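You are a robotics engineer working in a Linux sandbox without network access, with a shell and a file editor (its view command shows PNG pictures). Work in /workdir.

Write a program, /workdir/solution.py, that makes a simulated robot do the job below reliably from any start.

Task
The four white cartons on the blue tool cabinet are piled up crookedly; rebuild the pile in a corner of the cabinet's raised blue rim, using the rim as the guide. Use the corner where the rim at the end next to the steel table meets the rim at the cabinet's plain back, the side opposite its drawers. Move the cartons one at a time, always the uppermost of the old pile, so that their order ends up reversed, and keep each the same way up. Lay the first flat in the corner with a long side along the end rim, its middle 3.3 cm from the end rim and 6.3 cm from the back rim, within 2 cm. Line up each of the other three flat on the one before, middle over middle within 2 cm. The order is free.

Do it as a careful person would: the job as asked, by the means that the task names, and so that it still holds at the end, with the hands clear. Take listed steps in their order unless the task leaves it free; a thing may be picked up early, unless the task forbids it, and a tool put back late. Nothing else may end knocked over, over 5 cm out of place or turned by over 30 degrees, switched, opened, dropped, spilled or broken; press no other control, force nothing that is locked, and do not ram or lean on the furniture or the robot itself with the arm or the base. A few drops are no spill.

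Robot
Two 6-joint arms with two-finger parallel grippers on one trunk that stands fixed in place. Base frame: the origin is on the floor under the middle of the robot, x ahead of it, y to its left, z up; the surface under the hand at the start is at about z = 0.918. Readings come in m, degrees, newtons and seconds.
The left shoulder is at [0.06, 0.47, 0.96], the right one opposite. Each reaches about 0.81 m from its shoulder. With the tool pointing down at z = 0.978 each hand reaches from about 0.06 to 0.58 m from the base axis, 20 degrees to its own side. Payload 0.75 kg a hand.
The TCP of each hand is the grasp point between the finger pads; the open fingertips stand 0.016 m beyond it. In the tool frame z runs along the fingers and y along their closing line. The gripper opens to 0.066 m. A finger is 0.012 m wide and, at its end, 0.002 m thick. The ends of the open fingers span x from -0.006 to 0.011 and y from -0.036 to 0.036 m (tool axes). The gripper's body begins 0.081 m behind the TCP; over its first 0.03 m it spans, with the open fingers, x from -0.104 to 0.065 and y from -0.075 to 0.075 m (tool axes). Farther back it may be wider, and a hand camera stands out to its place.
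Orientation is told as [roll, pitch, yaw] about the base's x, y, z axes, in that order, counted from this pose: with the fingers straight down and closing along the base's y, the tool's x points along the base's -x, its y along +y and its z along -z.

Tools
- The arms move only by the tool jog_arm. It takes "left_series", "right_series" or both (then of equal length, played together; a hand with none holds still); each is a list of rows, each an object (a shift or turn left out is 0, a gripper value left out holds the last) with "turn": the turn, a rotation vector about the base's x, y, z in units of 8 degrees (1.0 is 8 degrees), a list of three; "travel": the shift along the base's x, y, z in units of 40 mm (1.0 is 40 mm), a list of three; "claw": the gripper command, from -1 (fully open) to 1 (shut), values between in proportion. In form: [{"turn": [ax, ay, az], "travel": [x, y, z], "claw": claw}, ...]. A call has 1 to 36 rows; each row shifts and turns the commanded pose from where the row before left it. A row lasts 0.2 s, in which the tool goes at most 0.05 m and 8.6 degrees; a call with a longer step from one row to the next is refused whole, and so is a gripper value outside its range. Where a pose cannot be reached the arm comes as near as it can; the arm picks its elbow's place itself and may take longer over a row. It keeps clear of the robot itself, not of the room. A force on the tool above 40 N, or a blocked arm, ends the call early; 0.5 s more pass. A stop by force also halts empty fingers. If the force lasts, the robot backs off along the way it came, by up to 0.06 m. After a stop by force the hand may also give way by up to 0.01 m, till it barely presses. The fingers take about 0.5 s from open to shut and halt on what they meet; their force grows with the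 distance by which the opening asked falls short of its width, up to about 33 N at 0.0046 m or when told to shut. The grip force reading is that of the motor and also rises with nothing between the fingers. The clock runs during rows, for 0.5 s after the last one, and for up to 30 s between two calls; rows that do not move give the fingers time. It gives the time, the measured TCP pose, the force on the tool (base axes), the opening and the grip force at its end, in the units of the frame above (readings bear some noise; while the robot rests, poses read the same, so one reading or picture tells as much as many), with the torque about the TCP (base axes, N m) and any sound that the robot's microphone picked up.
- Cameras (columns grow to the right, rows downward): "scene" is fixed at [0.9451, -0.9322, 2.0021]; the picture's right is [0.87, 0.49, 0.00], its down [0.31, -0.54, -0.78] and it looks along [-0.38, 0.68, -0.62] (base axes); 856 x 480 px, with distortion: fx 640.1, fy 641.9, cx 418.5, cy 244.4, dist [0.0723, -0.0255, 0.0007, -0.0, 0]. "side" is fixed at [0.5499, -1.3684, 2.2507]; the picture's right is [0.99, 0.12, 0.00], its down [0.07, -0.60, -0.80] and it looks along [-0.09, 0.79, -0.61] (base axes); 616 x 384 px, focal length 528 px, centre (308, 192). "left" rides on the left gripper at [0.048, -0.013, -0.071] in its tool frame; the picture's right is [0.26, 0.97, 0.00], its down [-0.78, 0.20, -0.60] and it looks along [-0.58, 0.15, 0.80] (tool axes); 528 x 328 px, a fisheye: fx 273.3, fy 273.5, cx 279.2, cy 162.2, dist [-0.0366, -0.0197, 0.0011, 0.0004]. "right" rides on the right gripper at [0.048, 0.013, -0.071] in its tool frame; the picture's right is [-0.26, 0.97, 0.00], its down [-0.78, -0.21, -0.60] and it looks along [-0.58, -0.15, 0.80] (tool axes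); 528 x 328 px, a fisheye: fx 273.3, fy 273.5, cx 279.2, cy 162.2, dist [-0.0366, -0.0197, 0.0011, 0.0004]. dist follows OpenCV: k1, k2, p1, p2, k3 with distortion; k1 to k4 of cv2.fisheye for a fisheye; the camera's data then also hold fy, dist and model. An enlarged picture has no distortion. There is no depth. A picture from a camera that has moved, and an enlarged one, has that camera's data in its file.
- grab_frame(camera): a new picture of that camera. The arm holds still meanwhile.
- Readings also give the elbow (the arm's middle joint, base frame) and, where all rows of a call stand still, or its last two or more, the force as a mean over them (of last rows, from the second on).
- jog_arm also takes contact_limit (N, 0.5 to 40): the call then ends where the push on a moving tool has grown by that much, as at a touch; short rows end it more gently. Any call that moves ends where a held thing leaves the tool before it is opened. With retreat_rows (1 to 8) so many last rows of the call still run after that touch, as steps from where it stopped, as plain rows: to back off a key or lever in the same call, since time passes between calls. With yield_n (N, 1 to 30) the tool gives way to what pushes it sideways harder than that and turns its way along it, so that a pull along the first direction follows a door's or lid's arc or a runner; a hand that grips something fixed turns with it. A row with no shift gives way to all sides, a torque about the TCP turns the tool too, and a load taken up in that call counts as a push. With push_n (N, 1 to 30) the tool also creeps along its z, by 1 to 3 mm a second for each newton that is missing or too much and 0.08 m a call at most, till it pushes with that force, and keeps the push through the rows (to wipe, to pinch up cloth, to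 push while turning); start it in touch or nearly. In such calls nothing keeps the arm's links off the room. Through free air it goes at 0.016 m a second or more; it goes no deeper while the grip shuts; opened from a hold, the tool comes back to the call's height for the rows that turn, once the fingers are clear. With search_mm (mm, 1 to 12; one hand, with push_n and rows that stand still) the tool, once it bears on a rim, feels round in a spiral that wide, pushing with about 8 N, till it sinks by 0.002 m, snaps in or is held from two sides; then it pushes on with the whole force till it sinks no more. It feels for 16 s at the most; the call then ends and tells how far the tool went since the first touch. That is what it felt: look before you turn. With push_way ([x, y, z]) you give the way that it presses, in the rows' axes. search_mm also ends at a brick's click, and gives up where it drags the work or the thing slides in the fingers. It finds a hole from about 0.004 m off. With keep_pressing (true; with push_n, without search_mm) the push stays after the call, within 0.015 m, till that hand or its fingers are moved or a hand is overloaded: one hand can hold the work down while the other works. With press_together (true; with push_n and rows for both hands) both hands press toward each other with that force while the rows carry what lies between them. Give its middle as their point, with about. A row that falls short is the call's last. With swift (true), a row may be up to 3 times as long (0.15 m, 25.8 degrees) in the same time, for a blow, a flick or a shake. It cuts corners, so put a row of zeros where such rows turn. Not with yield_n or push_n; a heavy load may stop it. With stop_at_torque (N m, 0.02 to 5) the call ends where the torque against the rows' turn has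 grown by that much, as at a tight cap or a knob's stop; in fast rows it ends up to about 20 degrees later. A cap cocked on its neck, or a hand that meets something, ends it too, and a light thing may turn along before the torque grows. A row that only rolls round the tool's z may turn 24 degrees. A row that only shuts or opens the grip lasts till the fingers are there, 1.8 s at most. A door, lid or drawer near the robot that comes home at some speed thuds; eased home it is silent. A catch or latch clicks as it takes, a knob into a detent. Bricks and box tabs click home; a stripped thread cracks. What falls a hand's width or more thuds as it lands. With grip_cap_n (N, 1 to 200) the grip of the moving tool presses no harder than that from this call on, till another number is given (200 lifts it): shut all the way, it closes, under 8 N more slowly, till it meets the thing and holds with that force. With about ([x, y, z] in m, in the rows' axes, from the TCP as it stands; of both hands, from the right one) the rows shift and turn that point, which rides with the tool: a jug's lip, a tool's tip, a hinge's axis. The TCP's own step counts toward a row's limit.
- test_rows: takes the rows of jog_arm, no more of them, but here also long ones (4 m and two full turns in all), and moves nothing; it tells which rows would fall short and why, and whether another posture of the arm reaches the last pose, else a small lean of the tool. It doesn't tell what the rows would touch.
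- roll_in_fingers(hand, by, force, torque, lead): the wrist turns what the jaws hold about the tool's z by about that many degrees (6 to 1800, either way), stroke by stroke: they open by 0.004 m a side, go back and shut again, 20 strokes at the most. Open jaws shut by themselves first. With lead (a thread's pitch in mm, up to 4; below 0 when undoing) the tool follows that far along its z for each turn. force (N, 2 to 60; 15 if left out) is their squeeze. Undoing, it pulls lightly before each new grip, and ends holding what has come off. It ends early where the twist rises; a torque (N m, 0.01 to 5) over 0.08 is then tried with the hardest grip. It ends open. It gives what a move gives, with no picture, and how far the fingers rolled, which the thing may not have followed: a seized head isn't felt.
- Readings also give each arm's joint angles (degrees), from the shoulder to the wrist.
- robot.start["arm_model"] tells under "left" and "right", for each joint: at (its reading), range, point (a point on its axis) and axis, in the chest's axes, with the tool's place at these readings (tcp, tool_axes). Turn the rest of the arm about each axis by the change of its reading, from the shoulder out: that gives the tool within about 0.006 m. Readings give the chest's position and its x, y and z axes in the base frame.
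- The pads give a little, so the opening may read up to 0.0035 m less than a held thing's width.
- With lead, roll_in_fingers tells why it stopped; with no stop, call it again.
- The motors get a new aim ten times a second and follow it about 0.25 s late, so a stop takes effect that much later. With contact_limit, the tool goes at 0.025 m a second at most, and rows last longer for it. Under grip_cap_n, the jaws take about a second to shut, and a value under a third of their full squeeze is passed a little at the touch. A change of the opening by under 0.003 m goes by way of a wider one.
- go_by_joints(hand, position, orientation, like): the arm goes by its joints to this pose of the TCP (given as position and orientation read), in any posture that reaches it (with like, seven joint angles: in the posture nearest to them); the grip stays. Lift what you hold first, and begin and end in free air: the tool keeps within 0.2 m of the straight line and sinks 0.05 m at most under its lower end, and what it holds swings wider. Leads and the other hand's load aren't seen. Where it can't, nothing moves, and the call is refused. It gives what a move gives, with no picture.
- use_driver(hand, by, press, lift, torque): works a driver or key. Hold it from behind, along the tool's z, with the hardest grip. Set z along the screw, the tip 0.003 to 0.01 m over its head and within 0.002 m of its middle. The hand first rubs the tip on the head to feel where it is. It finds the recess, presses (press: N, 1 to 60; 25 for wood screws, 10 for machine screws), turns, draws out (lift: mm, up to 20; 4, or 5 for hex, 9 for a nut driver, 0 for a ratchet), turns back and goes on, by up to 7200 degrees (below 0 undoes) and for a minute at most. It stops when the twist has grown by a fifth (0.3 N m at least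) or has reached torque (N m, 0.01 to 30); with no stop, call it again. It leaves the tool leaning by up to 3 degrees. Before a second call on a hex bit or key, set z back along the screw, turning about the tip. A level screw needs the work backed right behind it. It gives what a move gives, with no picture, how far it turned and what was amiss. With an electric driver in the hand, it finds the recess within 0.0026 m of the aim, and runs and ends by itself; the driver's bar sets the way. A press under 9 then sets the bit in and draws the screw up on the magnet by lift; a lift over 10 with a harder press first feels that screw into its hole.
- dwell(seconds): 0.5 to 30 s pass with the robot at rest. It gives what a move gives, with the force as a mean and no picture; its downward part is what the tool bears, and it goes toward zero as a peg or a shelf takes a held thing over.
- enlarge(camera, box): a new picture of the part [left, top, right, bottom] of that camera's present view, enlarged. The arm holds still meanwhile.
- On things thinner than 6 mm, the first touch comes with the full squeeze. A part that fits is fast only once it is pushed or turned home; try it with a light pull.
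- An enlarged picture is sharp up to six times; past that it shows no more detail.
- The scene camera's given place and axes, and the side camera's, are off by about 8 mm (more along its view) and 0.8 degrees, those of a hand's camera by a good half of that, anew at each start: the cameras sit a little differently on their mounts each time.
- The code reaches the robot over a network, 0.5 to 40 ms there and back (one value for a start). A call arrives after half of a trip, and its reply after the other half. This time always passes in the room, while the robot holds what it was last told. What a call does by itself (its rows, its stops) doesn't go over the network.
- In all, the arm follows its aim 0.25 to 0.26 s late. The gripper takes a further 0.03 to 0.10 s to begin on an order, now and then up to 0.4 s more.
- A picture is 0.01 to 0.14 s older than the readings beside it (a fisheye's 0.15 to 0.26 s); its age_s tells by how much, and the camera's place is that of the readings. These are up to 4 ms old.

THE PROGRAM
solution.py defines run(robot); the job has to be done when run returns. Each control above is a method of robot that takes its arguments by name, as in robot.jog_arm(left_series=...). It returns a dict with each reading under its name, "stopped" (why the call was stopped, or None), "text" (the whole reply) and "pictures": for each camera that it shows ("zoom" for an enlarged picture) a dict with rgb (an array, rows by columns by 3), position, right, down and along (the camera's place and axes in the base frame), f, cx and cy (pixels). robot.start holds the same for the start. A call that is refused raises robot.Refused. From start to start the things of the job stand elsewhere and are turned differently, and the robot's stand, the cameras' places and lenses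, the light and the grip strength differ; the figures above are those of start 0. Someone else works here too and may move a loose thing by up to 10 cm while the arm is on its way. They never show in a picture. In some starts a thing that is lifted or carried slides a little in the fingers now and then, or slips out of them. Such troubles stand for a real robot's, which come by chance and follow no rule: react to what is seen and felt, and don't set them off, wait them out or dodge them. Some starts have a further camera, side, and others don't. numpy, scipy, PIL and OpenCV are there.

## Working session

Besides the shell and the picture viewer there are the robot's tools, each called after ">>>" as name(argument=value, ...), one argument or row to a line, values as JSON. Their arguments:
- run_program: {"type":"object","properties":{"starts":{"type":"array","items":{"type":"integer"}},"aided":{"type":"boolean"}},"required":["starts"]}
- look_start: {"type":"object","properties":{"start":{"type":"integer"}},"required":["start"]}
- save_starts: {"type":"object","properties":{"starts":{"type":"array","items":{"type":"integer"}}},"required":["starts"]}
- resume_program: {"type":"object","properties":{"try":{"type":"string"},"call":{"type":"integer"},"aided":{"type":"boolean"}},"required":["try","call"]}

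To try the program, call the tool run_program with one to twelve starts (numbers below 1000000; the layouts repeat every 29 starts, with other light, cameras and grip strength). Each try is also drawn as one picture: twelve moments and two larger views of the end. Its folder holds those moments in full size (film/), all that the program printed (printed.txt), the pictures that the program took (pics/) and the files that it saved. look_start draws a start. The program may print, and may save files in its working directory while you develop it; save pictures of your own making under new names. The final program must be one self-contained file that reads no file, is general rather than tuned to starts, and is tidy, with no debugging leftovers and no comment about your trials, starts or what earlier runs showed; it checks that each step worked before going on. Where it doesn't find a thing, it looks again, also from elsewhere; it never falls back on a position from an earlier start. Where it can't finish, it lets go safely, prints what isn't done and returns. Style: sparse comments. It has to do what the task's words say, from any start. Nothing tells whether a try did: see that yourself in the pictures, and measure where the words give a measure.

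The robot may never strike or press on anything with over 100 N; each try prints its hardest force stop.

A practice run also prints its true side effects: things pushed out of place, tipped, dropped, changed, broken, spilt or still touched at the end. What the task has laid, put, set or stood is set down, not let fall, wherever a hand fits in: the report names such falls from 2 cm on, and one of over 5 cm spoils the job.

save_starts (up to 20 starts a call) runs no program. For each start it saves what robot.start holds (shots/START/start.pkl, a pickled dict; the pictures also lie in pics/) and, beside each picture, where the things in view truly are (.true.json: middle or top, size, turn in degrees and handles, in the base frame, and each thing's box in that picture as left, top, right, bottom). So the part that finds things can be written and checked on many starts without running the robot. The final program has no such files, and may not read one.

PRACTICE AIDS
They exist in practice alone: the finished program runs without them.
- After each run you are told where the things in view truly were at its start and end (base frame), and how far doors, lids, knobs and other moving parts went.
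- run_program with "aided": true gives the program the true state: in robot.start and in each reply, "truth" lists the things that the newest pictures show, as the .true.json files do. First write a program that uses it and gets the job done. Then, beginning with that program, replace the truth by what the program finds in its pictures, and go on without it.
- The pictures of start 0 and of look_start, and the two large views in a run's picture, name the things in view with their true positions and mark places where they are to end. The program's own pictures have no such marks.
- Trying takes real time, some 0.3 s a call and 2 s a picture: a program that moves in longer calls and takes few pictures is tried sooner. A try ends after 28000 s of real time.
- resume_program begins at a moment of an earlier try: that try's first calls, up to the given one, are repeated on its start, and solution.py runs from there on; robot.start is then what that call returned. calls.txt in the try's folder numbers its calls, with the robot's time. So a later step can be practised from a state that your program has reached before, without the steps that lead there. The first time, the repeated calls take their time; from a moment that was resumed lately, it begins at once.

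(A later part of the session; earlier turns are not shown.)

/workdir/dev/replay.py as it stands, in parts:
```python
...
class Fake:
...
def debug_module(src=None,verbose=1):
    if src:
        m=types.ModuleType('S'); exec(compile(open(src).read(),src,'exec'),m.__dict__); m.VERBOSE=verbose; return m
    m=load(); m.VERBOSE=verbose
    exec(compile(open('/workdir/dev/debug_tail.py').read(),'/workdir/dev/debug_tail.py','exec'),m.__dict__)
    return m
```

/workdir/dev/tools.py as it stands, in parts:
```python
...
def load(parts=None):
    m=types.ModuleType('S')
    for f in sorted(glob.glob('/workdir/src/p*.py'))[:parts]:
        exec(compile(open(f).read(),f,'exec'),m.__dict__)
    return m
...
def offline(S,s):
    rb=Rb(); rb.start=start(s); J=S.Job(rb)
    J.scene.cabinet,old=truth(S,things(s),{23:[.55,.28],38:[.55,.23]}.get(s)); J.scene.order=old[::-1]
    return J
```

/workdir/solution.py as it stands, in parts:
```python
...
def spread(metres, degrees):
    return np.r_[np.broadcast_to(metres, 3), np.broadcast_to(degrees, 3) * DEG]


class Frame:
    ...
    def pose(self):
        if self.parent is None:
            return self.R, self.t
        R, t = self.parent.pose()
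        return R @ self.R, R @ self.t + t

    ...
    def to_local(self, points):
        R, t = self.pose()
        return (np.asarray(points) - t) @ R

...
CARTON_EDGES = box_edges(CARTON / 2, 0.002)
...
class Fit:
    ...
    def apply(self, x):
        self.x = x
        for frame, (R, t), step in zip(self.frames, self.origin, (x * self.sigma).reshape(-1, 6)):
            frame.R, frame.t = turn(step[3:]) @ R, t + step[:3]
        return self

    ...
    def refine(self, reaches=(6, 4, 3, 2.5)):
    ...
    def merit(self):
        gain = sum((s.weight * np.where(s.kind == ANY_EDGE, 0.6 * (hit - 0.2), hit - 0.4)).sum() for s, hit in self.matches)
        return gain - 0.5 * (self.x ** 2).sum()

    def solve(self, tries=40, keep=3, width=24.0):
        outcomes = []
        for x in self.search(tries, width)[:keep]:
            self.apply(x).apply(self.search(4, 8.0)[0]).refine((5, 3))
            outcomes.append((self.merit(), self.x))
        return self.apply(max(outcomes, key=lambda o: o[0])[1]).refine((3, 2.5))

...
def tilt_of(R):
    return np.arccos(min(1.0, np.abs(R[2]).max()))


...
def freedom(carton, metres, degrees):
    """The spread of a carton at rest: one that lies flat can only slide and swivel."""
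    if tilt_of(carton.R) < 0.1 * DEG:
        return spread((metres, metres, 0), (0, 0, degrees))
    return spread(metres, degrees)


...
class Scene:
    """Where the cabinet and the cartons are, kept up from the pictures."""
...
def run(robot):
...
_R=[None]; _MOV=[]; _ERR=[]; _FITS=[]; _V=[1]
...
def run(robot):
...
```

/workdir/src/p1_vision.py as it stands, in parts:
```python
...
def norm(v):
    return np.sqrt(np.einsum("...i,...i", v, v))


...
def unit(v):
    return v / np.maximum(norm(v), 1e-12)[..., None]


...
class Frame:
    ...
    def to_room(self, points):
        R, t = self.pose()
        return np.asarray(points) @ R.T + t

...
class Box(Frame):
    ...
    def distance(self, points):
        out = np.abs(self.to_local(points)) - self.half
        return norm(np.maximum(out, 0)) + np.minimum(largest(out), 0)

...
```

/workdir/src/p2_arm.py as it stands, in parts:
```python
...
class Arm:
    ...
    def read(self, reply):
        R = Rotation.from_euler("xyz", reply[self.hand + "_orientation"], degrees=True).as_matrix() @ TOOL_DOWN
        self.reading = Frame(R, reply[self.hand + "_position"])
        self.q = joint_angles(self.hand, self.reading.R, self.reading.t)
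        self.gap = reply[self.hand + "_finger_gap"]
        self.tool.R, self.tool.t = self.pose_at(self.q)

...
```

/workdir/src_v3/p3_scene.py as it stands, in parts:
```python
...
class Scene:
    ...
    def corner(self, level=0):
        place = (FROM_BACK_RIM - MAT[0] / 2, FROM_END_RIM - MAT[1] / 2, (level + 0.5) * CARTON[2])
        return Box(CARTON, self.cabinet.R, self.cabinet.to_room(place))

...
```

```bash
cd /workdir && sed -n 1,75p runs/013_start73/dbg.txt | sed 's/ 0\/0//g' | cut -c1-200; ls runs/013_start73 runs/013_start73/pics | head -40
```

```text
[  1   2.4]    follow left by -123 37 -21 miss -0.2 -0.9 1.7 rot 0.1 -0.2 0.1 bend 92 n 1
[  2   5.3]    follow right by -170 100 2 miss 0.0 -0.0 2.6 rot -0.3 -0.3 0.2 bend 92 n 1
[  6   5.3] survey 6.4s 99/157 94/65 88/31 91/42 94/36 | 99/84 88/37 85/20 70/25 94/22 | 99/131 92/223 95/101 80/140 99/116 | 100/73 93/171 92/80 85/109 98/93  vs truth -0.9 1.9 -0.0 yaw 0.3 tilt 0.0/
[  6   5.3]   cab 0.505 0.437 0.890 -0.5
[  6   5.3]    0.572 0.297 1.030 175.0 U  vs truth -0.9 0.1 -0.0 yaw 0.5 tilt 0.0/0
[  6   5.3]    0.561 0.304 0.990 16.2 U  vs truth -1.7 2.4 0.0 yaw 0.7 tilt 0.0/0
[  6   5.3]    0.573 0.296 0.950 162.4 U  vs truth -0.7 -0.5 -0.0 yaw 0.9 tilt 0.0/0
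[  6   5.3]    0.567 0.298 0.910 -0.2 U  vs truth -0.9 1.9 -0.0 yaw 0.3 tilt 0.0/0
[  6   5.3] PLAN 0.1s #0 left grip 20/0/0/15 from 0.572 0.297 1.030 175 U to 0.345 0.140 0.910 -0 U direct
[  7  16.4]    follow left by 232 85 17 miss -1.3 2.5 -6.4 rot -0.7 1.2 -0.4 bend 95 n 1
[  9  17.5] calibrate left 0.97/122 -1.5 -1.7 -5.5 -0.3 0.0 0.3
[  9  17.5] place_tool 0.2s 99/50 71/73 82/48 65/12 75/14  err 2.6 12.6 16.0 r -5.9 -1.7 0.2  vs truth -0.9 1.9 -0.0 yaw 0.3 tilt 0.0/0
[  9  17.5] PLAN 0.1s #0 left grip 25/0/0/15 from 0.572 0.297 1.030 175 U to 0.345 0.140 0.910 -0 U direct
[ 10  21.5]    follow left by 194 -171 -82 miss 2.4 -3.4 -10.0 rot 1.2 0.5 -0.1 bend 46 n 1
[ 14  22.5]    label 0.73 0.75 U 
[ 14  22.5] watch 0.6s 97/68 94/78 40/7 84/8 | 97/191 92/198 97/97 80/135 99/80 | 100/120 94/154 94/77 81/108 98/62  err 1.1 11.8 -3.0 r -5.4 2.7 0.9  vs truth -1.0 -0.1 -0.0 yaw 0.3 tilt 0.0/0
[ 15  25.0]    follow left by -3 2 -16 miss 0.2 0.4 0.4 rot -0.3 -0.2 0.1 bend 54 n 1
[ 17  26.1] watch 0.1s 99/55 96/91 33/6  err 2.1 11.9 -2.5 r -5.4 3.0 1.2  vs truth -0.5 -0.5 -0.0 yaw -0.3 tilt 0.0/0
[ 17  26.1]    centred 0.5 mm in 0
[ 18  27.9]    follow left by 1 -0 -6 miss 0.4 1.7 1.2 rot -0.0 -0.1 0.0 bend 55 n 1
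[ 19  29.3]    follow left by -1 -2 0 miss -0.4 -0.2 -0.1 rot -0.1 0.0 0.2 bend 55 n 1
[ 19  29.3]    centred -0.2 mm in 1
[ 20  31.4]    follow left by 3 -0 -13 miss -0.1 -0.9 0.8 rot 0.0 0.2 -0.0 bend 56 n 1
[ 20  31.4]    centred -1.1 mm in 0
[ 21  33.4]    follow left by 2 -0 -10 miss -1.8 -0.0 -1.5 rot 0.1 -0.0 -0.0 bend 58 n 1
[ 23  34.4] watch 0.1s 100/36 94/105  err 2.7 12.7 -2.7 r -5.4 3.3 1.7  vs truth -0.4 -0.3 -0.0 yaw -0.3 tilt 0.0/0
[ 23  34.4]    centred -1.5 mm in 0
[ 24  36.0] claw 1.0 gap 0.0584
[ 25  38.2]    follow left by 0 0 30 miss 0.5 -0.6 -3.9 rot 0.3 0.5 -0.3 bend 52 n 1
[ 27  39.2] watch_load 0.1s 99/43 95/100  err 2.2 12.7 -3.9 r -5.6 2.9 0.9  vs truth -0.1 0.6 -1.6 yaw -0.7 tilt 0.3/1
[ 29  50.2]    follow left by -211 -148 -114 miss -3.0 2.8 4.7 rot 1.6 -0.0 0.1 bend 55 n 3
[ 33  51.3] watch_load 0.5s 75/17 97/99 | 99/91 92/144 65/57 50/20 99/49 | 99/85 94/120 88/30 23/10 100/25  err -1.1 17.7 1.7 r -3.7 3.9 2.9  vs truth -4.3 7.8 -5.9 yaw 0.7 tilt 2.9/2
[ 34  53.9]    follow left by 4 -10 -18 miss 0.6 1.2 -0.9 rot 0.2 0.2 -0.2 bend 55 n 1
[ 38  54.9] watch_load 0.5s 27/4 98/99 | 100/102 94/154 89/43 48/19 100/47 | 100/94 96/125 86/21 37/9 97/25  err -1.1 19.1 0.7 r -3.4 4.0 3.4  vs truth -4.1 10.0 -7.3 yaw 1.0 tilt 0.4/1
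[ 39  57.4]    follow left by -0 -3 -9 miss 1.1 -0.7 0.0 rot -0.1 -0.2 0.4 bend 56 n 1
[ 40  59.8]    follow left by -10 -8 -1 miss 1.6 1.7 0.0 rot -0.3 0.3 -0.2 bend 56 n 1
[ 41  61.3]    follow left by 0 0 -4 miss -0.3 -0.1 3.9 rot -0.3 -0.1 -0.1 bend 56 n 1
[ 42  62.9]    follow left by 0 0 -4 miss -0.0 -0.0 3.9 rot -0.2 -0.2 0.0 bend 57 n 1
[ 43  64.2] claw -1.0 gap 0.0661
[ 44  66.7]    follow left by 12 -0 56 miss -1.0 -2.1 -8.6 rot 0.8 0.5 -0.0 bend 45 n 3
[ 48  67.8]    label 0.05 0.05 U 
[ 48  67.8] watch 0.9s 100/16 81/75 | 99/63 70/146 100/46 88/15 98/41 | 99/57 75/116 93/22 100/7 99/22  err -1.7 11.8 1.7 r -4.2 4.4 2.5  vs truth -1.7 2.8 -6.0 yaw 0.7 tilt 0.0/11
[ 50  67.8] confirm 0.8s 100/107 85/47 94/192 55/138 99/113 | 99/46 78/19 86/148 69/108 99/89  vs truth -1.0 0.1 0.0 yaw 0.3 tilt 0.0/0
[ 50  67.8] PLAN 0.1s #1 left grip 20/0/0/21 from 0.562 0.302 0.990 16 U to 0.347 0.135 0.950 -0 U direct
[ 52  83.9]    follow left by 190 168 86 miss 2.7 -1.1 0.1 rot -1.5 -0.9 0.3 bend 48 n 2
[ 56  85.0]    label 0.75 0.77 U 
[ 56  85.0] watch 0.5s 98/50 95/73 95/47 | 99/147 88/47 94/178 79/137 98/113 | 100/70 82/20 93/137 82/107 99/91  err 1.1 11.4 -4.3 r -5.3 3.1 1.3  vs truth -1.1 -0.5 0.0 yaw 0.2 tilt 0.0/0
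[ 57  87.7]    follow left by 1 2 -33 miss -1.8 -0.3 -0.6 rot -0.0 0.3 -0.2 bend 55 n 1
[ 59  88.7] watch 0.1s 100/37 92/96 98/33  err 0.3 12.1 -4.2 r -5.4 3.1 1.7  vs truth -1.4 -0.0 -0.0 yaw -0.2 tilt 0.0/0
[ 59  88.7]    centred -0.2 mm in 0
[ 60  90.4]    follow left by 1 0 -6 miss 0.2 1.3 1.3 rot -0.1 -0.1 0.1 bend 56 n 1
[ 60  90.4]    centred 1.0 mm in 0
[ 61  92.7]    follow left by 2 1 -13 miss -2.1 0.1 0.3 rot 0.2 -0.1 0.1 bend 58 n 1
[ 61  92.7]    centred 1.7 mm in 0
[ 62  94.8]    follow left by 3 1 -15 miss 1.3 -1.5 0.4 rot -0.2 -0.2 0.1 bend 60 n 1
[ 64  95.8] watch 0.1s 100/24 96/103 82/14  err 1.2 12.8 -4.4 r -5.3 3.3 2.3  vs truth -0.7 -0.1 0.0 yaw -0.3 tilt 0.0/0
[ 64  95.8]    centred -0.1 mm in 0
[ 65  97.5] claw 1.0 gap 0.0582
[ 66  99.6]    follow left by 0 0 30 miss -1.1 0.5 -5.2 rot 0.3 0.5 -0.4 bend 55 n 1
[ 68 100.7] watch_load 0.1s 100/27 94/96 90/19  err -0.1 12.4 -4.1 r -5.4 3.0 1.8  vs truth -1.9 0.2 0.0 yaw -0.5 tilt 0.3/1
[ 69 104.8]    follow left by -213 -167 -35 miss 0.5 1.7 5.4 rot 0.4 -0.8 0.1 bend 78 n 2
[ 73 105.8] watch_load 0.6s 100/36 94/98 91/39 55/17 | 92/42 64/115 86/163 89/46 93/45 | 96/49 75/92 91/132 63/17 97/23  err -1.6 19.1 -6.6 r -2.1 5.3 2.6  vs truth -1.6 2.4 -1.5 yaw -0.6 tilt 1.3/1
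[ 74 108.6]    follow left by -3 -3 -20 miss -1.3 -0.7 -0.3 rot 0.2 0.1 0.0 bend 81 n 1
[ 76 109.6] watch_load 0.2s 99/44 92/98 87/40 99/18  err 0.4 19.6 -4.6 r -2.5 5.3 3.3  vs truth 0.2 1.9 0.4 yaw -0.9 tilt 0.4/1
[ 77 112.1]    follow left by 0 0 -17 miss 0.2 -5.7 10.5 rot -1.9 -1.1 -0.1 bend 82 n 1
[ 78 113.7]    follow left by 0 0 -4 miss 0.2 0.5 3.9 rot -0.2 -0.0 -0.1 bend 83 n 1
[ 79 115.2] claw -1.0 gap 0.0661
[ 80 117.9]    follow left by -10 0 60 miss 0.3 1.9 -9.7 rot 1.4 0.8 -0.3 bend 76 n 3
[ 84 119.0]    label 0.07 0.07 U 
[ 84 119.0] watch 1.0s 93/67 73/83 96/46 89/30 | 99/69 72/100 70/190 100/40 89/44 | 99/62 75/78 75/153 100/12 90/20  err -1.4 17.2 -9.4 r -1.9 4.8 2.6  vs truth -2.4 2.5 -6.0 yaw -0.4 tilt 0.0/11
[ 86 119.0] confirm 0.8s 100/115 73/36 91/45 91/216 95/116 | 100/74 100/17 96/18 95/165 94/93  vs truth -0.2 -0.7 -0.0 yaw 0.2 tilt 0.0/0
[ 86 119.0] PLAN 0.1s #2 left grip 15/0/0/21 from 0.574 0.296 0.950 162 U to 0.346 0.137 0.990 180 U direct
[ 87 124.2]    follow left by 232 165 10 miss 1.2 -0.4 -2.9 rot -0.7 0.9 0.3 bend 50 n 1
[ 91 125.2]    label 0.74 0.74 U 
[ 91 125.2] watch 0.5s 100/64 99/82 60/5 | 99/129 68/36 94/44 91/198 95/115 | 100/81 93/17 96/18 95/152 95/93  err 1.9 10.6 0.5 r -5.4 2.5 1.8  vs truth -0.6 -0.0 -0.0 yaw 0.3 tilt 0.0/0
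runs/013_start73:
calls.txt
dbg.txt
film
film.png
pics
printed.txt
rec.pkl
solution.py

runs/013_start73/pics:
000_left.json
000_left.png
000_right.json
000_right.png
000_scene.json
000_scene.png
000_side.json
000_side.png
004_scene.json
004_scene.png
005_side.json
005_side.png
006_zoom.json
006_zoom.png
007_zoom.json
007_zoom.png
011_left.json
011_left.png
015_left.json
015_left.png
016_zoom.json
016_zoom.png
017_zoom.json
017_zoom.png
020_left.json
020_left.png
028_left.json
028_left.png
033_left.json
```

View /workdir/runs/013_start73/film.png

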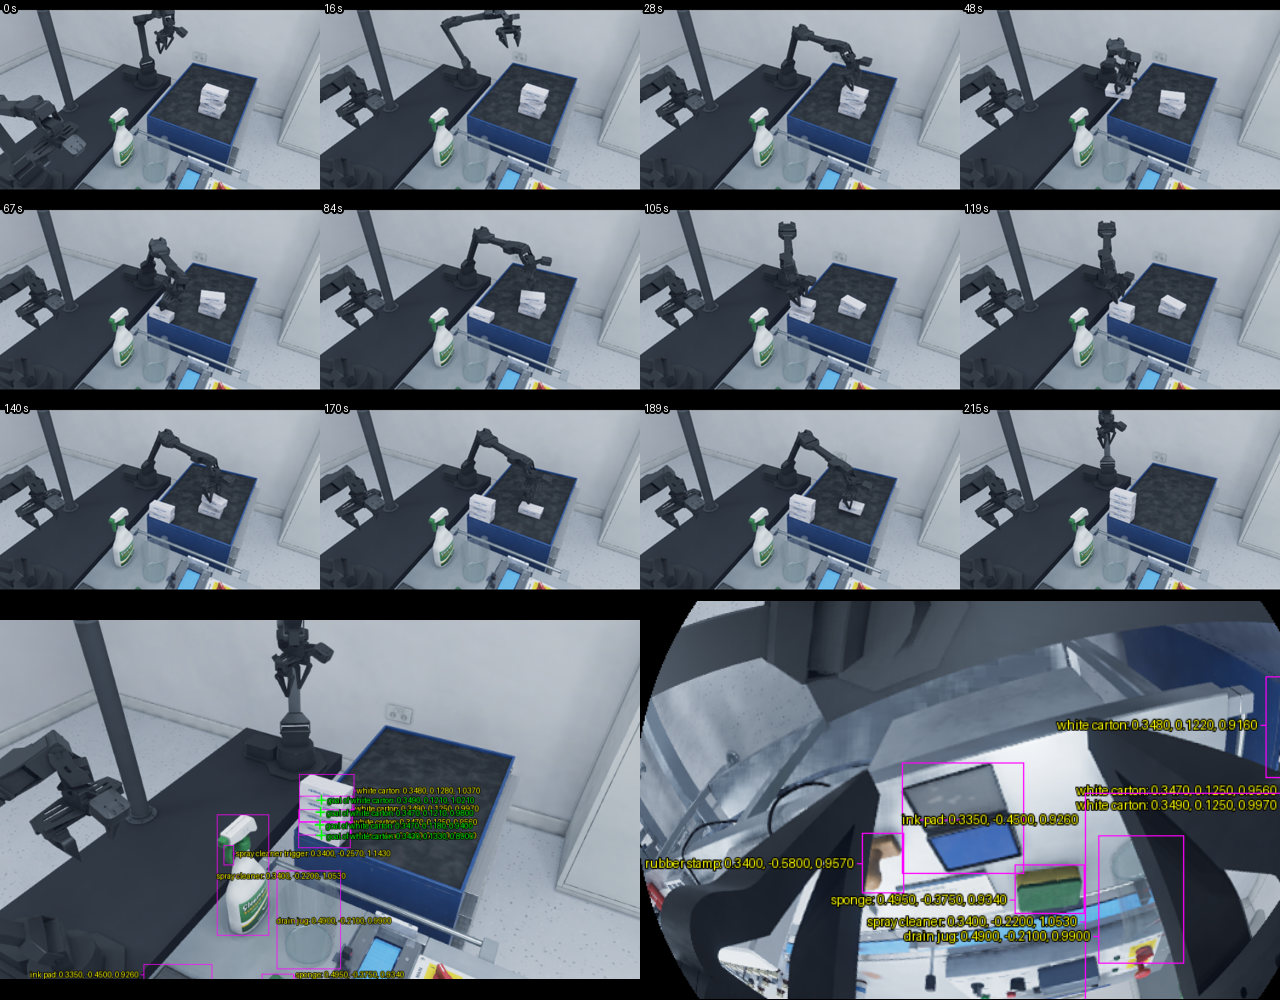

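```bash
cd /workdir && for s in 72 80 66; do echo == $s; grep -B6 -A4 "claw -1.0" runs/013_start$s/dbg.txt | grep -v label | sed 's/ 0\/0//g; s/ | .* err/ err/' | cut -c1-140 | tail -24; done; cat > dev/_a.py <<'E'
from dev.tools import *
S=load()
for s in range(29):
    J=offline(S,s); sc=J.scene
    print(s,'%.0f'%(1000*min(sc.corner().distance(c.to_room(S.CARTON_POINTS)).min() for c in sc.order)),end='; ')
E
./py dev/_a.py
```

```text
== 72
[161 193.8] watch 0.5s 100/42 98/61 err 0.3 9.0 3.1 r 2.9 -0.2 -2.7  vs truth -1.9 1.5 -0.0 yaw 0.0 tilt 0.0/0
[161 193.8] PLAN 0.1s #3 right grip 35/0/0/21 from 0.352 -0.021 1.030 -1 U to 0.345 -0.012 1.030 0 U direct
--
[188 228.1] watch_load 0.6s 97/105 err -10.2 11.8 -7.1 r 2.4 4.9 -0.2  vs truth -9.2 8.8 -3.5 yaw 0.4 tilt 1.0/1
[189 230.6]    follow right by 7 -7 -8 miss -0.6 1.1 1.5 rot 0.5 -0.2 0.1 bend 52 n 1
[191 231.6] watch_load 0.1s 99/106  err -10.2 11.5 -7.2 r 2.4 4.9 -0.4  vs truth -9.5 9.1 -3.3 yaw -0.0 tilt 1.0/1
[192 234.1]    follow right by 0 0 -18 miss -0.1 -0.7 1.5 rot 0.1 0.1 -0.3 bend 55 n 1
[193 235.7]    follow right by 0 0 -4 miss 0.7 -0.5 0.9 rot -0.2 -0.5 0.6 bend 56 n 1
[194 237.2]    follow right by 0 0 -4 miss 0.3 -0.2 3.9 rot 0.4 -0.3 0.1 bend 57 n 1
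[195 238.8] claw -1.0 gap 0.0660
[196 241.5]    follow right by -21 -0 68 miss 1.2 -0.2 -3.7 rot -0.3 0.1 0.0 bend 45 n 3
[200 242.5] watch 0.5s 100/20 100/11 98/68 err -2.6 4.7 -4.3 r 2.3 4.2 -0.0  vs truth -1.8 2.1 -0.0 yaw 0.0 tilt 0.0/0
[200 242.5] PLAN 0.1s #3 right grip 35/0/0/21 from 0.352 -0.018 1.030 0 U to 0.345 -0.012 1.030 0 U direct
--
[222 263.9] watch_load 0.6s 99/107 err -10.0 11.7 -6.6 r 2.5 4.9 -0.1  vs truth -9.3 9.2 -3.1 yaw -0.1 tilt 0.5/0
[223 266.3]    follow right by 6 -7 -13 miss -0.9 1.4 -3.2 rot -0.4 0.1 0.1 bend 52 n 1
[225 267.3] watch_load 0.2s 100/106  err -10.0 11.2 -6.8 r 2.5 4.9 -0.5  vs truth -8.9 8.3 -3.1 yaw 0.1 tilt 0.5/0
[226 269.7]    follow right by 0 0 -13 miss -0.3 -0.8 0.7 rot -0.1 0.1 -0.0 bend 54 n 1
[227 271.2]    follow right by 0 0 -4 miss 0.3 -0.1 1.7 rot 0.3 -0.3 0.1 bend 55 n 1
[228 272.8]    follow right by 0 0 -4 miss 0.3 -0.2 3.8 rot 0.2 -0.3 0.1 bend 56 n 1
[229 274.1] claw -1.0 gap 0.0660
[230 276.9]    follow right by -19 -0 62 miss 0.8 0.6 -0.4 rot 0.0 0.3 0.1 bend 44 n 3
[234 277.9] watch 0.6s 100/22 100/11 98/69 err -3.1 4.7 -3.5 r 2.3 4.3 -0.1  vs truth -2.7 2.6 -0.0 yaw -0.0 tilt 0.0/0
[235 280.9]    follow right by 0 0 50 miss 0.1 1.3 1.3 rot -0.2 -0.1 0.2 bend 25 n 1
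== 80
[123 141.6] confirm 0.8s 81/86 74/85 91/70 92/162 76/212 | 98/123 92/61 99/49 97/109 92/163  vs truth 0.2 0.8 -0.0 yaw 0.6 tilt 0.0/0
--
[139 163.4]    follow left by 0 0 30 miss 0.0 0.7 -7.8 rot 0.9 0.5 0.1 bend 73 n 1
[141 164.4] watch_load 0.1s 100/37 98/92  err 3.8 13.7 -6.7 r -0.6 2.4 3.6  vs truth -0.9 0.3 -1.1 yaw -0.0 tilt 0.7/1
[142 167.1] !! jog_arm stopped in row 10 (left hand): the held thing left the tool; the commanded pose is now the measured one | time_s: 167
[142 167.1] TROUBLE the left arm was stopped in row 10 (left hand): the held thing left the tool; the commanded pose is now the measured one
[142 167.1]    follow left by -144 -119 129 miss 137.9 100.5 -8.9 rot 1.2 0.3 0.1 bend 53 n 3
[143 169.4]    follow left by 0 0 50 miss 1.3 2.0 1.3 rot 0.1 0.1 0.1 bend 41 n 1
[144 171.1] claw -1.0 gap 0.0659
[145 175.1]    follow left by -351 290 42 miss -1.4 0.7 16.9 rot -0.8 -1.2 0.9 bend 89 n 1
[149 175.1] confirm 1.2s 99/234 94/56 93/50 96/110 100/109 | 99/173 90/41 83/40 97/82 98/82 | 98/99 75/77 94/66 84/148 98/212 | 100/121 99/5
[149 175.1] confirm 0.3s 99/234 93/56 94/50 96/110 100/109 | 99/173 92/41 88/39 97/82 98/81 | 98/99 75/77 96/66 84/148 98/212 | 100/121 100/
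[149 175.1] confirm 0.3s 99/254 92/56 93/50 97/110 100/109 | 99/189 88/43 90/39 97/82 98/81 | 98/117 95/81 93/66 84/149 97/212 | 100/134 97/
--
[172 229.7] watch_load 0.6s 100/15 97/86 err -2.8 16.0 -10.3 r 0.6 3.7 1.5  vs truth -6.5 7.0 -2.8 yaw -0.3 tilt 0.7/1
[173 231.9]    follow left by 3 -2 -16 miss -1.1 -0.4 -1.5 rot 0.4 0.2 -0.1 bend 38 n 1
[175 233.0] watch_load 0.1s 100/14 53/8 98/86  err -2.9 13.5 -11.9 r 0.4 2.9 1.9  vs truth -6.7 3.6 -5.1 yaw -0.3 tilt 0.6/0
[176 235.2]    follow left by 0 0 -13 miss 0.8 0.4 0.5 rot -0.5 -0.4 0.5 bend 41 n 1
[177 236.7]    follow left by 0 0 -4 miss 0.0 -0.2 0.2 rot 0.3 -0.4 -0.4 bend 42 n 1
[178 238.2]    follow left by 0 0 -4 miss 0.1 0.0 3.8 rot -0.1 -0.1 0.0 bend 42 n 1
[179 239.8] claw -1.0 gap 0.0662
[180 242.5]    follow left by -25 0 61 miss 1.7 -0.6 -0.7 rot 0.3 0.2 -0.1 bend 29 n 3
[184 243.5] watch 0.5s 99/42 99/77 err 3.0 10.7 -6.5 r 0.2 3.6 1.8  vs truth -1.4 1.2 -0.0 yaw -0.3 tilt 0.0/0
[185 246.3]    follow left by -5 26 50 miss -0.4 -1.0 5.4 rot -0.8 -0.1 0.0 bend 25 n 1
== 66
[ 83 104.3] watch 0.6s 100/32 93/74 98/58 100/20 err -3.0 -14.0 -1.7 r 0.9 2.3 -1.3  vs truth 0.4 1.0 -0.0 yaw -0.3 tilt 0.0/0
[ 85 104.3] confirm 0.8s 100/90 99/63 99/187 95/202 97/114 | 99/77 99/62 100/155 97/161 97/93  vs truth 0.5 1.1 -0.0 yaw -0.1 tilt 0.0/0
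--
[102 130.5]    follow right by -51 -163 41 miss 0.6 0.8 11.6 rot 1.2 -0.3 -0.0 bend 99 n 1
[106 131.5] watch_load 0.6s 100/8 0/2 100/42 err -5.4 -9.6 -7.8 r 1.4 1.8 -1.9  vs truth -4.6 6.9 -4.5 yaw 0.1 tilt 0.7/1
[107 134.1]    follow right by 3 -4 -20 miss 0.1 -1.1 2.1 rot 0.2 -0.0 -0.0 bend 103 n 1
[109 135.2] watch_load 0.2s 100/8 87/7 100/42  err -5.1 -11.2 -6.2 r 1.1 1.5 -2.2  vs truth -4.7 6.1 -2.3 yaw -0.5 tilt 0.7/1
[110 137.7]    follow right by 0 0 -20 miss 0.2 -1.6 0.4 rot -0.3 -0.1 -0.2 bend 104 n 1
[111 139.2]    follow right by 0 0 -4 miss 0.1 1.2 2.8 rot 0.4 -0.2 0.3 bend 105 n 1
[112 140.8] claw -1.0 gap 0.0660
[113 143.5]    follow right by -36 0 61 miss 0.5 -0.8 -2.2 rot -0.1 0.2 0.0 bend 101 n 3
[117 144.5] watch 0.6s 98/40 88/63 err -2.3 -15.1 -3.2 r 0.9 2.2 -1.4  vs truth -0.6 1.6 -0.0 yaw -0.2 tilt 0.0/0
[119 144.5] confirm 0.8s 99/82 99/101 99/102 92/222 96/204 | 99/77 97/82 99/76 94/168 99/158  vs truth 0.2 1.3 -0.0 yaw 0.5 tilt 0.0/0
--
[139 172.5]    follow right by -43 -169 122 miss -0.2 4.7 11.1 rot 0.7 -0.2 0.2 bend 79 n 2
[143 173.5] watch_load 0.6s 100/17 99/102 err -7.3 -7.4 -6.5 r 2.0 2.0 -0.2  vs truth -4.0 6.2 -4.3 yaw 1.1 tilt 0.6/1
[144 176.2]    follow right by 4 -5 -20 miss 0.4 -1.1 1.6 rot -0.0 0.0 0.1 bend 82 n 1
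[146 177.2] watch_load 0.1s 99/14 98/103  err -7.0 -7.6 -6.0 r 1.6 1.6 -0.2  vs truth -3.4 5.6 -2.9 yaw 0.6 tilt 0.7/0
[147 179.8]    follow right by 0 0 -18 miss -0.1 -0.9 -0.5 rot -0.0 -0.0 -0.2 bend 85 n 1
[148 181.3]    follow right by 0 0 -4 miss 0.3 -0.0 2.7 rot 0.2 -0.2 -0.1 bend 86 n 1
[149 182.8] claw -1.0 gap 0.0659
[150 185.6]    follow right by -22 0 61 miss 0.9 -0.4 -1.8 rot -0.2 0.1 0.2 bend 78 n 3
[154 186.6] watch 0.6s 100/29 92/80 err -2.3 -9.9 -11.0 r 1.2 1.2 -0.6  vs truth -0.5 1.5 -0.0 yaw 0.4 tilt 0.0/0
[155 189.6]    follow right by 0 0 50 miss 0.1 1.9 -1.0 rot -0.3 0.1 -0.3 bend 67 n 1
0 250; 1 166; 2 90; 3 26; 4 284; 5 26; 6 81; 7 163; 8 89; 9 72; 10 63; 11 32; 12 168; 13 131; 14 277; 15 140; 16 60; 17 26; 18 114; 19 95; 20 26; 21 123; 22 61; 23 127; 24 181; 25 178; 26 174; 27 64; 28 136; 
```

```bash
cd /workdir && cat dev/replay.py; python3 - <<'E'
import re,glob,numpy as np
np.set_printoptions(precision=1,suppress=True)
for f in sorted(glob.glob('/workdir/runs/013_*/dbg.txt')):
    out=[]
    for l in open(f):
        if 'watch_load' in l and ' | ' in l and 'vs truth' in l:
            v=np.array(list(map(float,l.split('vs truth')[1].split()[:3])))
            out.append('%5.1f'%(v@np.array([-0.25,0.75,-0.61])))
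    print(f[18:29],l.count('|'),' '.join(out))
E
```

```text
"""Replays a recorded run through the current sources as far as the calls agree in kind."""
from dev.tools import *
import os,re
from PIL import Image
class Diverged(BaseException): pass
class Fake:
    replay=True
    class Refused(Exception): pass
    def __init__(s,run):
        s.dir=glob.glob(f'/workdir/runs/{run}*')[0]
        s.log=pickle.load(open(s.dir+'/rec.pkl','rb'))['log']; s.i=0
        s.files={}
        for f in sorted(glob.glob(s.dir+'/pics/*.json')):
            if 'true' in f: continue
            s.files.setdefault(re.sub(r'^\d+_','',os.path.basename(f))[:-5],[]).append(f[:-5]+'.png')
        s.used={}
        s.paths={}
        for i,(n,k,r) in enumerate(s.log):
            for c in r['pictures']:
                j=s.used.get(c,0); s.used[c]=j+1
                s.paths[i,c]=s.files[c][j] if j<len(s.files[c]) else None
        s.start=s.reply(0)
    def reply(s,i):
        r=dict(s.log[i][2]); r['pictures']={c:dict(p,rgb=np.array(Image.open(s.paths[i,c]).convert('RGB'))) for c,p in r['pictures'].items()}
        return r
    def __getattr__(s,n):
        def call(**k):
            s.i+=1
            if s.i>=len(s.log) or s.log[s.i][0]!=n: raise Diverged((s.i,n,s.log[s.i][0] if s.i<len(s.log) else None))
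            return s.reply(s.i)
        return call
def debug_module(src=None,verbose=1):
    if src:
        m=types.ModuleType('S'); exec(compile(open(src).read(),src,'exec'),m.__dict__); m.VERBOSE=verbose; return m
    m=load(); m.VERBOSE=verbose
    exec(compile(open('/workdir/dev/debug_tail.py').read(),'/workdir/dev/debug_tail.py','exec'),m.__dict__)
    return m
start55/dbg 0   1.1   1.0   1.4   1.5   1.6   0.6
start66/dbg 0   6.6   6.2   0.6   9.1   8.3
start68/dbg 0   1.7  -0.8  -0.7   0.2   0.1  -0.1   1.0
start70/dbg 0   2.4   2.2   0.2   2.7   1.8
start72/dbg 0   1.2   1.0   2.4   4.8  11.9  11.0  11.1
start73/dbg 0  10.5  13.0   3.1   3.7   5.9
start75/dbg 0   1.4   1.5   0.6   1.0   0.4
start76/dbg 0   1.3   1.1   1.1   3.4   1.6   2.0
start77/dbg 0   0.9   0.0   0.5   1.3   0.8
start80/dbg 0   1.5   2.4   0.0   8.7   8.6
start81/dbg 0   1.5   0.5   2.4   2.6   2.7
start83/dbg 0   3.2   4.0   5.3   1.0   3.9   3.2   4.8   2.5  11.5  10.4  10.9   9.6
```

```bash
cd /workdir && cat > dev/t_depth.py <<'E'
from dev.replay import *
import io,contextlib,copy
np.set_printoptions(precision=1,suppress=True,linewidth=200)
def go(run):
    rb=Fake(run); S=debug_module(rb.dir+'/solution.py',1); S._p=lambda *a:None
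    old=S.Scene.watch_load; oldfit=S.Scene.fit; last=[None]; cases=[]
    def fit(sc,views,*a,**k): last[0]=views; return oldfit(sc,views,*a,**k)
    S.Scene.fit=fit
    def wl(sc,arm,close_ups=False,bases=()):
        pre=arm.tool.R.copy(),arm.tool.t.copy()
        old(sc,arm,close_ups,bases)
        if not close_ups: return
        views=last[0]; c=arm.load; post=arm.tool.R.copy(),arm.tool.t.copy(),c.R.copy(),c.t.copy()
        T=S._R[0].truth; T=T['things'] if isinstance(T,dict) else T
        cab=np.array([x['top'] for x in T if x['name']=='tool cabinet top'][0])
        def err():
            l=sc.cabinet.to_local(c.pose()[1]); return min((l-(np.array(x['centre'])-cab) for x in T if 'carton' in x['name']),key=S.norm)*1000
        d=np.array([-0.25,0.75,-0.61]); out=[err()@d]
        arm.tool.R,arm.tool.t=pre; out.insert(0,err()@d)
        def variant(vs,shake,sig=0.005):
            arm.tool.R,arm.tool.t=pre; c.R,c.t=post[2:]
            for v in views[1:]: v.camera.R,v.camera.t=np.eye(3),np.zeros(3)
            f=oldfit(sc,vs,{arm.tool:S.spread(sig,1.5),c:S.spread(0.001,0.5),**{v.camera:S.spread(*shake) for v in vs[1:]}}).solve(20,3,20.)
            return err()@d
        keep=[(v.camera.R.copy(),v.camera.t.copy()) for v in views[1:]]
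        out+=[variant(views,((0.0015,0.0015,0.05),0.05)),variant(views,((0.004,0.004,0.05),0.05)),variant(views[:2],(0.0015,0.05)),variant(views[:1]+views[2:],(0.0015,0.05))]
        half=S.CARTON_EDGES[0].copy()
        for k in (0.0002,0.0004):
            S.CARTON_EDGES[0]=half-k*(S.CARTON_EDGES[2]+S.CARTON_EDGES[3]); out.append(variant(views,(0.0015,0.05)))
        S.CARTON_EDGES[0]=half
        for v,(R,t) in zip(views[1:],keep): v.camera.R,v.camera.t=R,t
        arm.tool.R,arm.tool.t,c.R,c.t=post
        print(run,rb.i,'z %.2f'%c.pose()[1][2],fmt(out),flush=True)
    S.Scene.watch_load=wl
    try:
        with contextlib.redirect_stdout(sys.stdout): S.run(rb)
    except Diverged as e: print('diverged',e)
print('                       prior  orig   zfree  loose  scene  side  -0.2  -0.4')
for r in sys.argv[1:]: go(r)
E
(./py dev/t_depth.py 013_start72 013_start66 013_start80 > /tmp/o1 2>&1 &  ./py dev/t_depth.py 013_start73 013_start83 013_start75 > /tmp/o2 2>&1; wait); sleep 20; cat /tmp/o1 /tmp/o2 | cut -c1-150
```

```text
                       prior  orig   zfree  loose  scene  side  -0.2  -0.4
013_start72 32 z 0.93    2.5    1.2    0.6    0.3    1.1    1.0    0.9    0.4
013_start72 37 z 0.93    0.9    1.0    0.5    0.1    0.9    0.8    0.8    0.3
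013_start72 72 z 0.97    3.0    2.4   -0.2   -0.8    0.4   -1.0    1.5   -0.0
013_start72 110 z 1.02    0.9    4.8    4.1    4.0    4.4    3.1    4.1    2.5
013_start72 150 z 1.05    0.5   11.9   10.9   11.0   11.8    7.5    8.0    4.9
013_start72 188 z 1.05    2.3   11.0    9.6    9.6   10.9   10.1    7.9    5.1
013_start72 222 z 1.06    1.5   11.1    9.4    9.1    9.9   10.0    7.9    4.5
Done: the four cartons are piled in the corner.
013_start66 32 z 0.95    0.3    6.7    7.1    7.2    7.1    4.3    6.4    4.5
013_start66 37 z 0.92    6.9    6.2    6.2   11.4    6.0    0.9    1.9    2.5
013_start66 72 z 0.99   -1.5    0.7    0.4    0.4    0.3   -0.7    0.8    0.5
013_start66 106 z 1.02    2.3    9.1    7.9    8.1    8.9    7.6    8.5    4.8
013_start66 143 z 1.06    2.9    8.3    6.9    7.2    8.1    6.8    7.4    5.0
Done: the four cartons are piled in the corner.
013_start80 32 z 0.92   -0.6    1.5    1.3    1.3    1.3    1.2    1.1    0.1
013_start80 37 z 0.92    2.0    2.4    2.2    2.2    2.2    2.3    2.4    1.9
013_start80 70 z 0.97    0.9    0.0   -0.4   -0.5   -0.6   -1.2   -0.1   -1.2
013_start80 109 z 1.01    1.3    8.7    4.9    4.6    2.9    0.6    2.1   -0.6
Looking again, since the left arm was stopped in row 10 (left hand): the held thing left the tool; the commanded pose is now the measured one.
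013_start80 172 z 1.06    1.9    8.6    7.7    7.7    7.8    0.6    6.4    3.5
Done: the four cartons are piled in the corner.
                       prior  orig   zfree  loose  scene  side  -0.2  -0.4
CRASH IndexError('list index out of range')
CRASH IndexError('list index out of range')
013_start75 32 z 0.95    1.0    1.4    1.4    1.4    2.8    2.4    1.4    1.2
013_start75 37 z 0.92    1.5    1.5    1.5    1.5    2.4    1.6    1.4    1.3
013_start75 71 z 0.98    1.4    0.7    0.7    0.7    0.5    1.3    0.5    0.4
013_start75 107 z 1.03    1.9    1.0    0.9    0.9    1.3    1.7    0.9    0.8
013_start75 143 z 1.07    2.1    0.4    0.3    0.3    3.2    0.5    0.6    0.8
Done: the four cartons are piled in the corner.
```

```bash
cd /workdir && python3 - <<'E'
s=open('/workdir/dev/t_depth.py').read()
s=s.replace("cab=np.array([x['top'] for x in T if x['name']=='tool cabinet top'][0])","cab=S._R[0].cab")
i=s.index("        out+=[variant("); j=s.index("        for v,(R,t) in zip")
s=s[:i]+'''        cs=S.carton_samples
        def cs2(view,carton,*a):
            sm=cs(view,carton,*a); ray=carton.pose()[1]-view.camera.pose()[1]
            if S.norm(ray)>0.8: sm.slope=sm.slope-(sm.slope@S.unit(ray))[...,None]*S.unit(ray)
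            return sm
        S.carton_samples=cs2
        out+=[variant(views,(0.0015,0.05)),variant(views,(0.003,0.05)),variant(views[:2],(0.0015,0.05)),variant(views,(0.0015,0.05),0.003)]
        out+=[99]+list(err())
        S.carton_samples=cs
'''+s[j:]
s=s.replace("zfree  loose  scene  side  -0.2  -0.4","flat  loose  scene  3mm")
open('/workdir/dev/t_depth.py','w').write(s)
E
./py dev/t_depth.py 013_start72 013_start66 013_start80 > /tmp/o1 2>&1 &  ./py dev/t_depth.py 013_start73 013_start83 013_start75 > /tmp/o2 2>&1; wait; cat /tmp/o1 /tmp/o2 | cut -c1-150
```

```text
                       prior  orig   flat  loose  scene  3mm
013_start72 32 z 0.93    2.5    1.2    0.9    0.9    0.9    0.9   99.0   -0.7    0.5   -0.6
013_start72 37 z 0.93    0.9    1.0    0.6    0.7    0.8    0.7   99.0    0.2    0.5   -0.5
013_start72 72 z 0.97    3.0    2.4   -3.6   -3.6   -3.8   -2.3   99.0    2.2   -1.8    0.7
013_start72 110 z 1.02    0.9    4.8    1.5    1.5    1.3    1.2   99.0   -0.6    1.2   -0.3
013_start72 150 z 1.05    0.5   11.9    2.1    2.6    2.2    1.5   99.0   -0.8    1.3   -0.4
013_start72 188 z 1.05    2.3   11.0    2.3    2.7    2.1    2.1   99.0   -2.2    1.9   -0.2
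013_start72 222 z 1.06    1.5   11.1    1.7    2.4    1.3    1.5   99.0   -1.9    2.0    0.7
Done: the four cartons are piled in the corner.
013_start66 32 z 0.95    0.3    6.7   -4.3   -4.5   -6.7   -2.0   99.0    0.2   -1.4    1.5
013_start66 37 z 0.92    6.9    6.2    0.9    0.8    0.7    1.0   99.0   -0.3    0.7   -0.7
013_start66 72 z 0.99   -1.5    0.7   -4.4   -4.4   -4.5   -4.2   99.0    1.1   -2.7    3.0
013_start66 106 z 1.02    2.3    9.1    0.4    0.5    0.5    0.9   99.0   -1.0    1.0    0.2
013_start66 143 z 1.06    2.9    8.3   -4.1   -3.1   -0.8   -0.8   99.0   -0.2   -0.2    1.1
Done: the four cartons are piled in the corner.
013_start80 32 z 0.92   -0.6    1.5    0.9    1.0    1.1    0.9   99.0   -0.8    0.6   -0.3
013_start80 37 z 0.92    2.0    2.4    2.0    2.0    2.0    2.0   99.0   -1.7    1.5   -0.9
013_start80 70 z 0.97    0.9    0.0   -5.0   -5.0   -5.1   -4.5   99.0    1.3   -3.0    3.1
013_start80 109 z 1.01    1.3    8.7   -2.3   -2.0   -1.7   -1.0   99.0   -0.6   -1.1    0.5
Looking again, since the left arm was stopped in row 10 (left hand): the held thing left the tool; the commanded pose is now the measured one.
013_start80 172 z 1.06    1.9    8.6    0.7    0.6    0.9    0.6   99.0   -2.3    0.5    0.5
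Done: the four cartons are piled in the corner.
                       prior  orig   flat  loose  scene  3mm
013_start73 33 z 0.94    3.0   10.6    6.0    6.7    6.7    5.2   99.0   -2.4    4.2   -2.5
013_start73 38 z 0.92   10.7   12.9   10.1   10.7   12.9   10.4   99.0   -3.2    8.2   -5.6
013_start73 73 z 0.98    2.2    3.2   -4.2   -4.6   -3.2   -2.6   99.0   -0.0   -2.1    1.7
013_start73 108 z 1.01    2.0    3.8    1.2    1.2    2.9    1.2   99.0   -1.9    0.9   -0.1
013_start73 150 z 1.06    0.2    5.9   -7.1   -7.0   -7.1   -4.4   99.0   -0.1   -3.1    3.4
Done: the four cartons are piled in the corner.
013_start83 31 z 0.94    0.9    3.2    2.7    2.7    2.6    2.6   99.0   -1.5    1.9   -1.2
013_start83 71 z 0.95    1.5    3.9    2.1    1.8    2.2    2.0   99.0   -0.6    1.8   -0.8
013_start83 76 z 0.93    4.6    5.3    2.4    2.2    2.4    2.8   99.0   -0.5    2.3   -1.5
013_start83 111 z 0.94    1.4    1.0    0.5    0.6    0.1    0.5   99.0   -0.5    0.2   -0.4
013_start83 145 z 0.99    2.6    3.9    1.7    1.5    1.4    1.8   99.0   -0.6    1.7   -0.6
013_start83 182 z 0.94    0.8    3.1    2.6    2.6    2.6    2.6   99.0   -1.5    2.4   -0.7
013_start83 216 z 1.03    2.9    4.8    0.6    0.5    0.3    0.8   99.0   -0.5    1.3    0.6
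013_start83 256 z 0.94    0.5    2.5    2.0    2.1    2.1    2.0   99.0   -1.4    1.1   -1.3
013_start83 291 z 1.07    3.5   11.5    2.2    2.2    2.8    2.5   99.0   -1.5    2.2   -0.8
013_start83 326 z 1.05    0.5   10.4   -0.8   -1.0   -0.9   -0.5   99.0    0.9   -0.0    0.5
013_start83 359 z 1.06    1.5   10.9   -0.5   -0.6   -0.3   -0.1   99.0    0.9    0.7    0.7
013_start83 393 z 1.06   -0.4    9.6    4.4    4.6    4.5    3.3   99.0   -2.1    2.7   -1.2
Done: the four cartons are piled in the corner.
013_start75 32 z 0.95    1.0    1.4    1.3    1.3    2.7    1.3   99.0   -1.1    0.8   -0.7
013_start75 37 z 0.92    1.5    1.5    1.4    1.5    2.1    1.4   99.0   -1.4    0.8   -0.9
013_start75 71 z 0.98    1.4    0.7    0.7    0.7   -3.8    0.7   99.0    0.2    1.1    0.2
013_start75 107 z 1.03    1.9    1.0    1.1    1.1   -1.0    1.1   99.0   -0.7    1.1   -0.1
013_start75 143 z 1.07    2.1    0.4    0.4    0.3   -0.7    0.4   99.0   -0.7    0.4    0.1
Done: the four cartons are piled in the corner.
```

```bash
cd /workdir && cat > dev/t_tilt.py <<'E'
from dev.replay import *
np.set_printoptions(precision=1,suppress=True,linewidth=200)
def go(run):
    rb=Fake(run); S=debug_module(rb.dir+'/solution.py',1); S._p=lambda *a:None
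    old=S.Scene.watch; oldfit=S.Scene.fit; last=[None]
    def fit(sc,views,*a,**k): last[0]=views; return oldfit(sc,views,*a,**k)
    S.Scene.fit=fit
    def w(sc,arm,c,rough=True,close_ups=False):
        old(sc,arm,c,rough,close_ups)
        if not close_ups: return
        views=last[0]; fr=[arm.tool,c]+[v.camera for v in views[1:]]; keep=[(f.R.copy(),f.t.copy()) for f in fr]
        cs=S.carton_samples
        def cs2(view,carton,*a):
            sm=cs(view,carton,*a); ray=carton.pose()[1]-view.camera.pose()[1]
            if S.norm(ray)>0.8: sm.slope=sm.slope-(sm.slope@S.unit(ray))[...,None]*S.unit(ray)
            return sm
        S.carton_samples=cs2
        out=''
        for vs in (views,views[:2]):
            f=oldfit(sc,vs,{arm.tool:S.spread(0.005,1.5),c:S.freedom(c,0.002,1)}).refine((3,2.5)); m0=f.merit(); f.apply(0*f.x)
            f=oldfit(sc,vs,{arm.tool:S.spread(0.005,1.5),c:S.spread(0.005,8)}).solve(30,3,20.)
            out+='  gain %5.1f of %5.1f tilt %4.1f dz %5.1f'%(f.merit()-m0,m0,S.tilt_of(c.R)/S.DEG,1000*(c.t[2]-keep[1][1][2]))
            f.apply(0*f.x)
        S.carton_samples=cs
        for f,(R,t) in zip(fr,keep): f.R,f.t=R,t
        print(run,'%3d'%rb.i,'z %.2f'%c.pose()[1][2],out,flush=True)
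    S.Scene.watch=w
    try: S.run(rb)
    except Diverged as e: print('diverged',e)
for r in sys.argv[1:]: go(r)
E
./py dev/t_tilt.py 013_start72 013_start66 013_start80 013_start70 013_start55 > /tmp/o1 2>&1 &  ./py dev/t_tilt.py 013_start73 013_start83 013_start75 013_start77 > /tmp/o2 2>&1; wait; grep 013_start73 /tmp/o2; cat /tmp/o1 /tmp/o2 | grep -v start73 | grep gain | sort -k6 -n -r | head -8;  cat /tmp/o1 /tmp/o2 | grep -v start73 | grep gain | sort -k10 -n -r | head -5; cat /tmp/o1 /tmp/o2 | grep -c gain
```

```text
013_start73  14 z 1.03   gain  -1.4 of 295.0 tilt  0.4 dz  -0.5  gain   0.0 of 175.0 tilt  0.3 dz  -0.5
013_start73  48 z 0.91   gain  35.8 of 139.7 tilt 12.3 dz   3.5  gain  20.6 of  86.0 tilt 12.3 dz   3.1
013_start73  56 z 0.99   gain  -1.0 of 273.0 tilt  0.3 dz  -0.1  gain   0.4 of 173.5 tilt  0.1 dz  -0.2
013_start73  84 z 0.95   gain  31.1 of 199.5 tilt 11.3 dz   5.9  gain  17.0 of 134.7 tilt 10.9 dz   5.5
013_start73  91 z 0.95   gain   0.9 of 236.2 tilt  0.4 dz  -0.6  gain   1.7 of 144.3 tilt  0.3 dz  -0.8
013_start73 124 z 0.99   gain  30.8 of 218.6 tilt 11.8 dz   6.4  gain  22.8 of 138.8 tilt 11.4 dz   5.8
013_start73 131 z 0.91   gain  -0.8 of 207.8 tilt  0.3 dz   0.6  gain  -1.2 of 124.7 tilt  0.3 dz   0.7
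013_start73 161 z 1.03   gain  43.6 of 204.1 tilt 11.9 dz   3.4  gain  28.1 of 122.4 tilt 11.4 dz   3.1
013_start83 156 z 0.95   gain  12.1 of 221.1 tilt  0.3 dz  -0.9  gain   1.5 of 145.4 tilt  0.4 dz  -0.1
013_start75 118 z 0.99   gain   8.1 of 331.6 tilt  0.3 dz  -0.4  gain   5.0 of 203.0 tilt  0.5 dz  -0.6
013_start83 375 z 1.03   gain   7.5 of 256.2 tilt  0.6 dz  -0.3  gain   5.1 of 148.1 tilt  0.5 dz  -0.3
013_start55  92 z 0.95   gain   6.8 of 225.1 tilt  0.1 dz  -0.8  gain  -2.5 of 137.6 tilt  0.4 dz   0.7
013_start75  47 z 0.91   gain   5.8 of 352.2 tilt  0.2 dz  -0.7  gain   2.4 of 225.2 tilt  0.2 dz  -0.5
013_start72 125 z 0.99   gain   5.0 of 272.9 tilt  0.4 dz   0.3  gain   0.0 of 169.4 tilt  0.2 dz   0.4
013_start83 370 z 1.03   gain   4.7 of 258.7 tilt  0.6 dz  -0.2  gain   2.6 of 150.5 tilt  0.6 dz  -0.3
013_start83 405 z 1.03   gain   4.5 of 246.1 tilt  0.5 dz  -0.2  gain   5.0 of 142.3 tilt  0.5 dz  -0.3
013_start70 129 z 0.91   gain -13.3 of 219.5 tilt  1.1 dz  -0.2  gain  -0.8 of 133.2 tilt  1.0 dz  -0.1
013_start83  94 z 0.99   gain  -6.7 of 292.3 tilt  0.7 dz  -0.6  gain  -4.9 of 179.5 tilt  0.6 dz  -0.6
013_start83 375 z 1.03   gain   7.5 of 256.2 tilt  0.6 dz  -0.3  gain   5.1 of 148.1 tilt  0.5 dz  -0.3
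013_start83 370 z 1.03   gain   4.7 of 258.7 tilt  0.6 dz  -0.2  gain   2.6 of 150.5 tilt  0.6 dz  -0.3
013_start83 337 z 1.03   gain   3.1 of 254.7 tilt  0.6 dz  -0.4  gain  -4.7 of 147.9 tilt  0.3 dz   2.4
94
```

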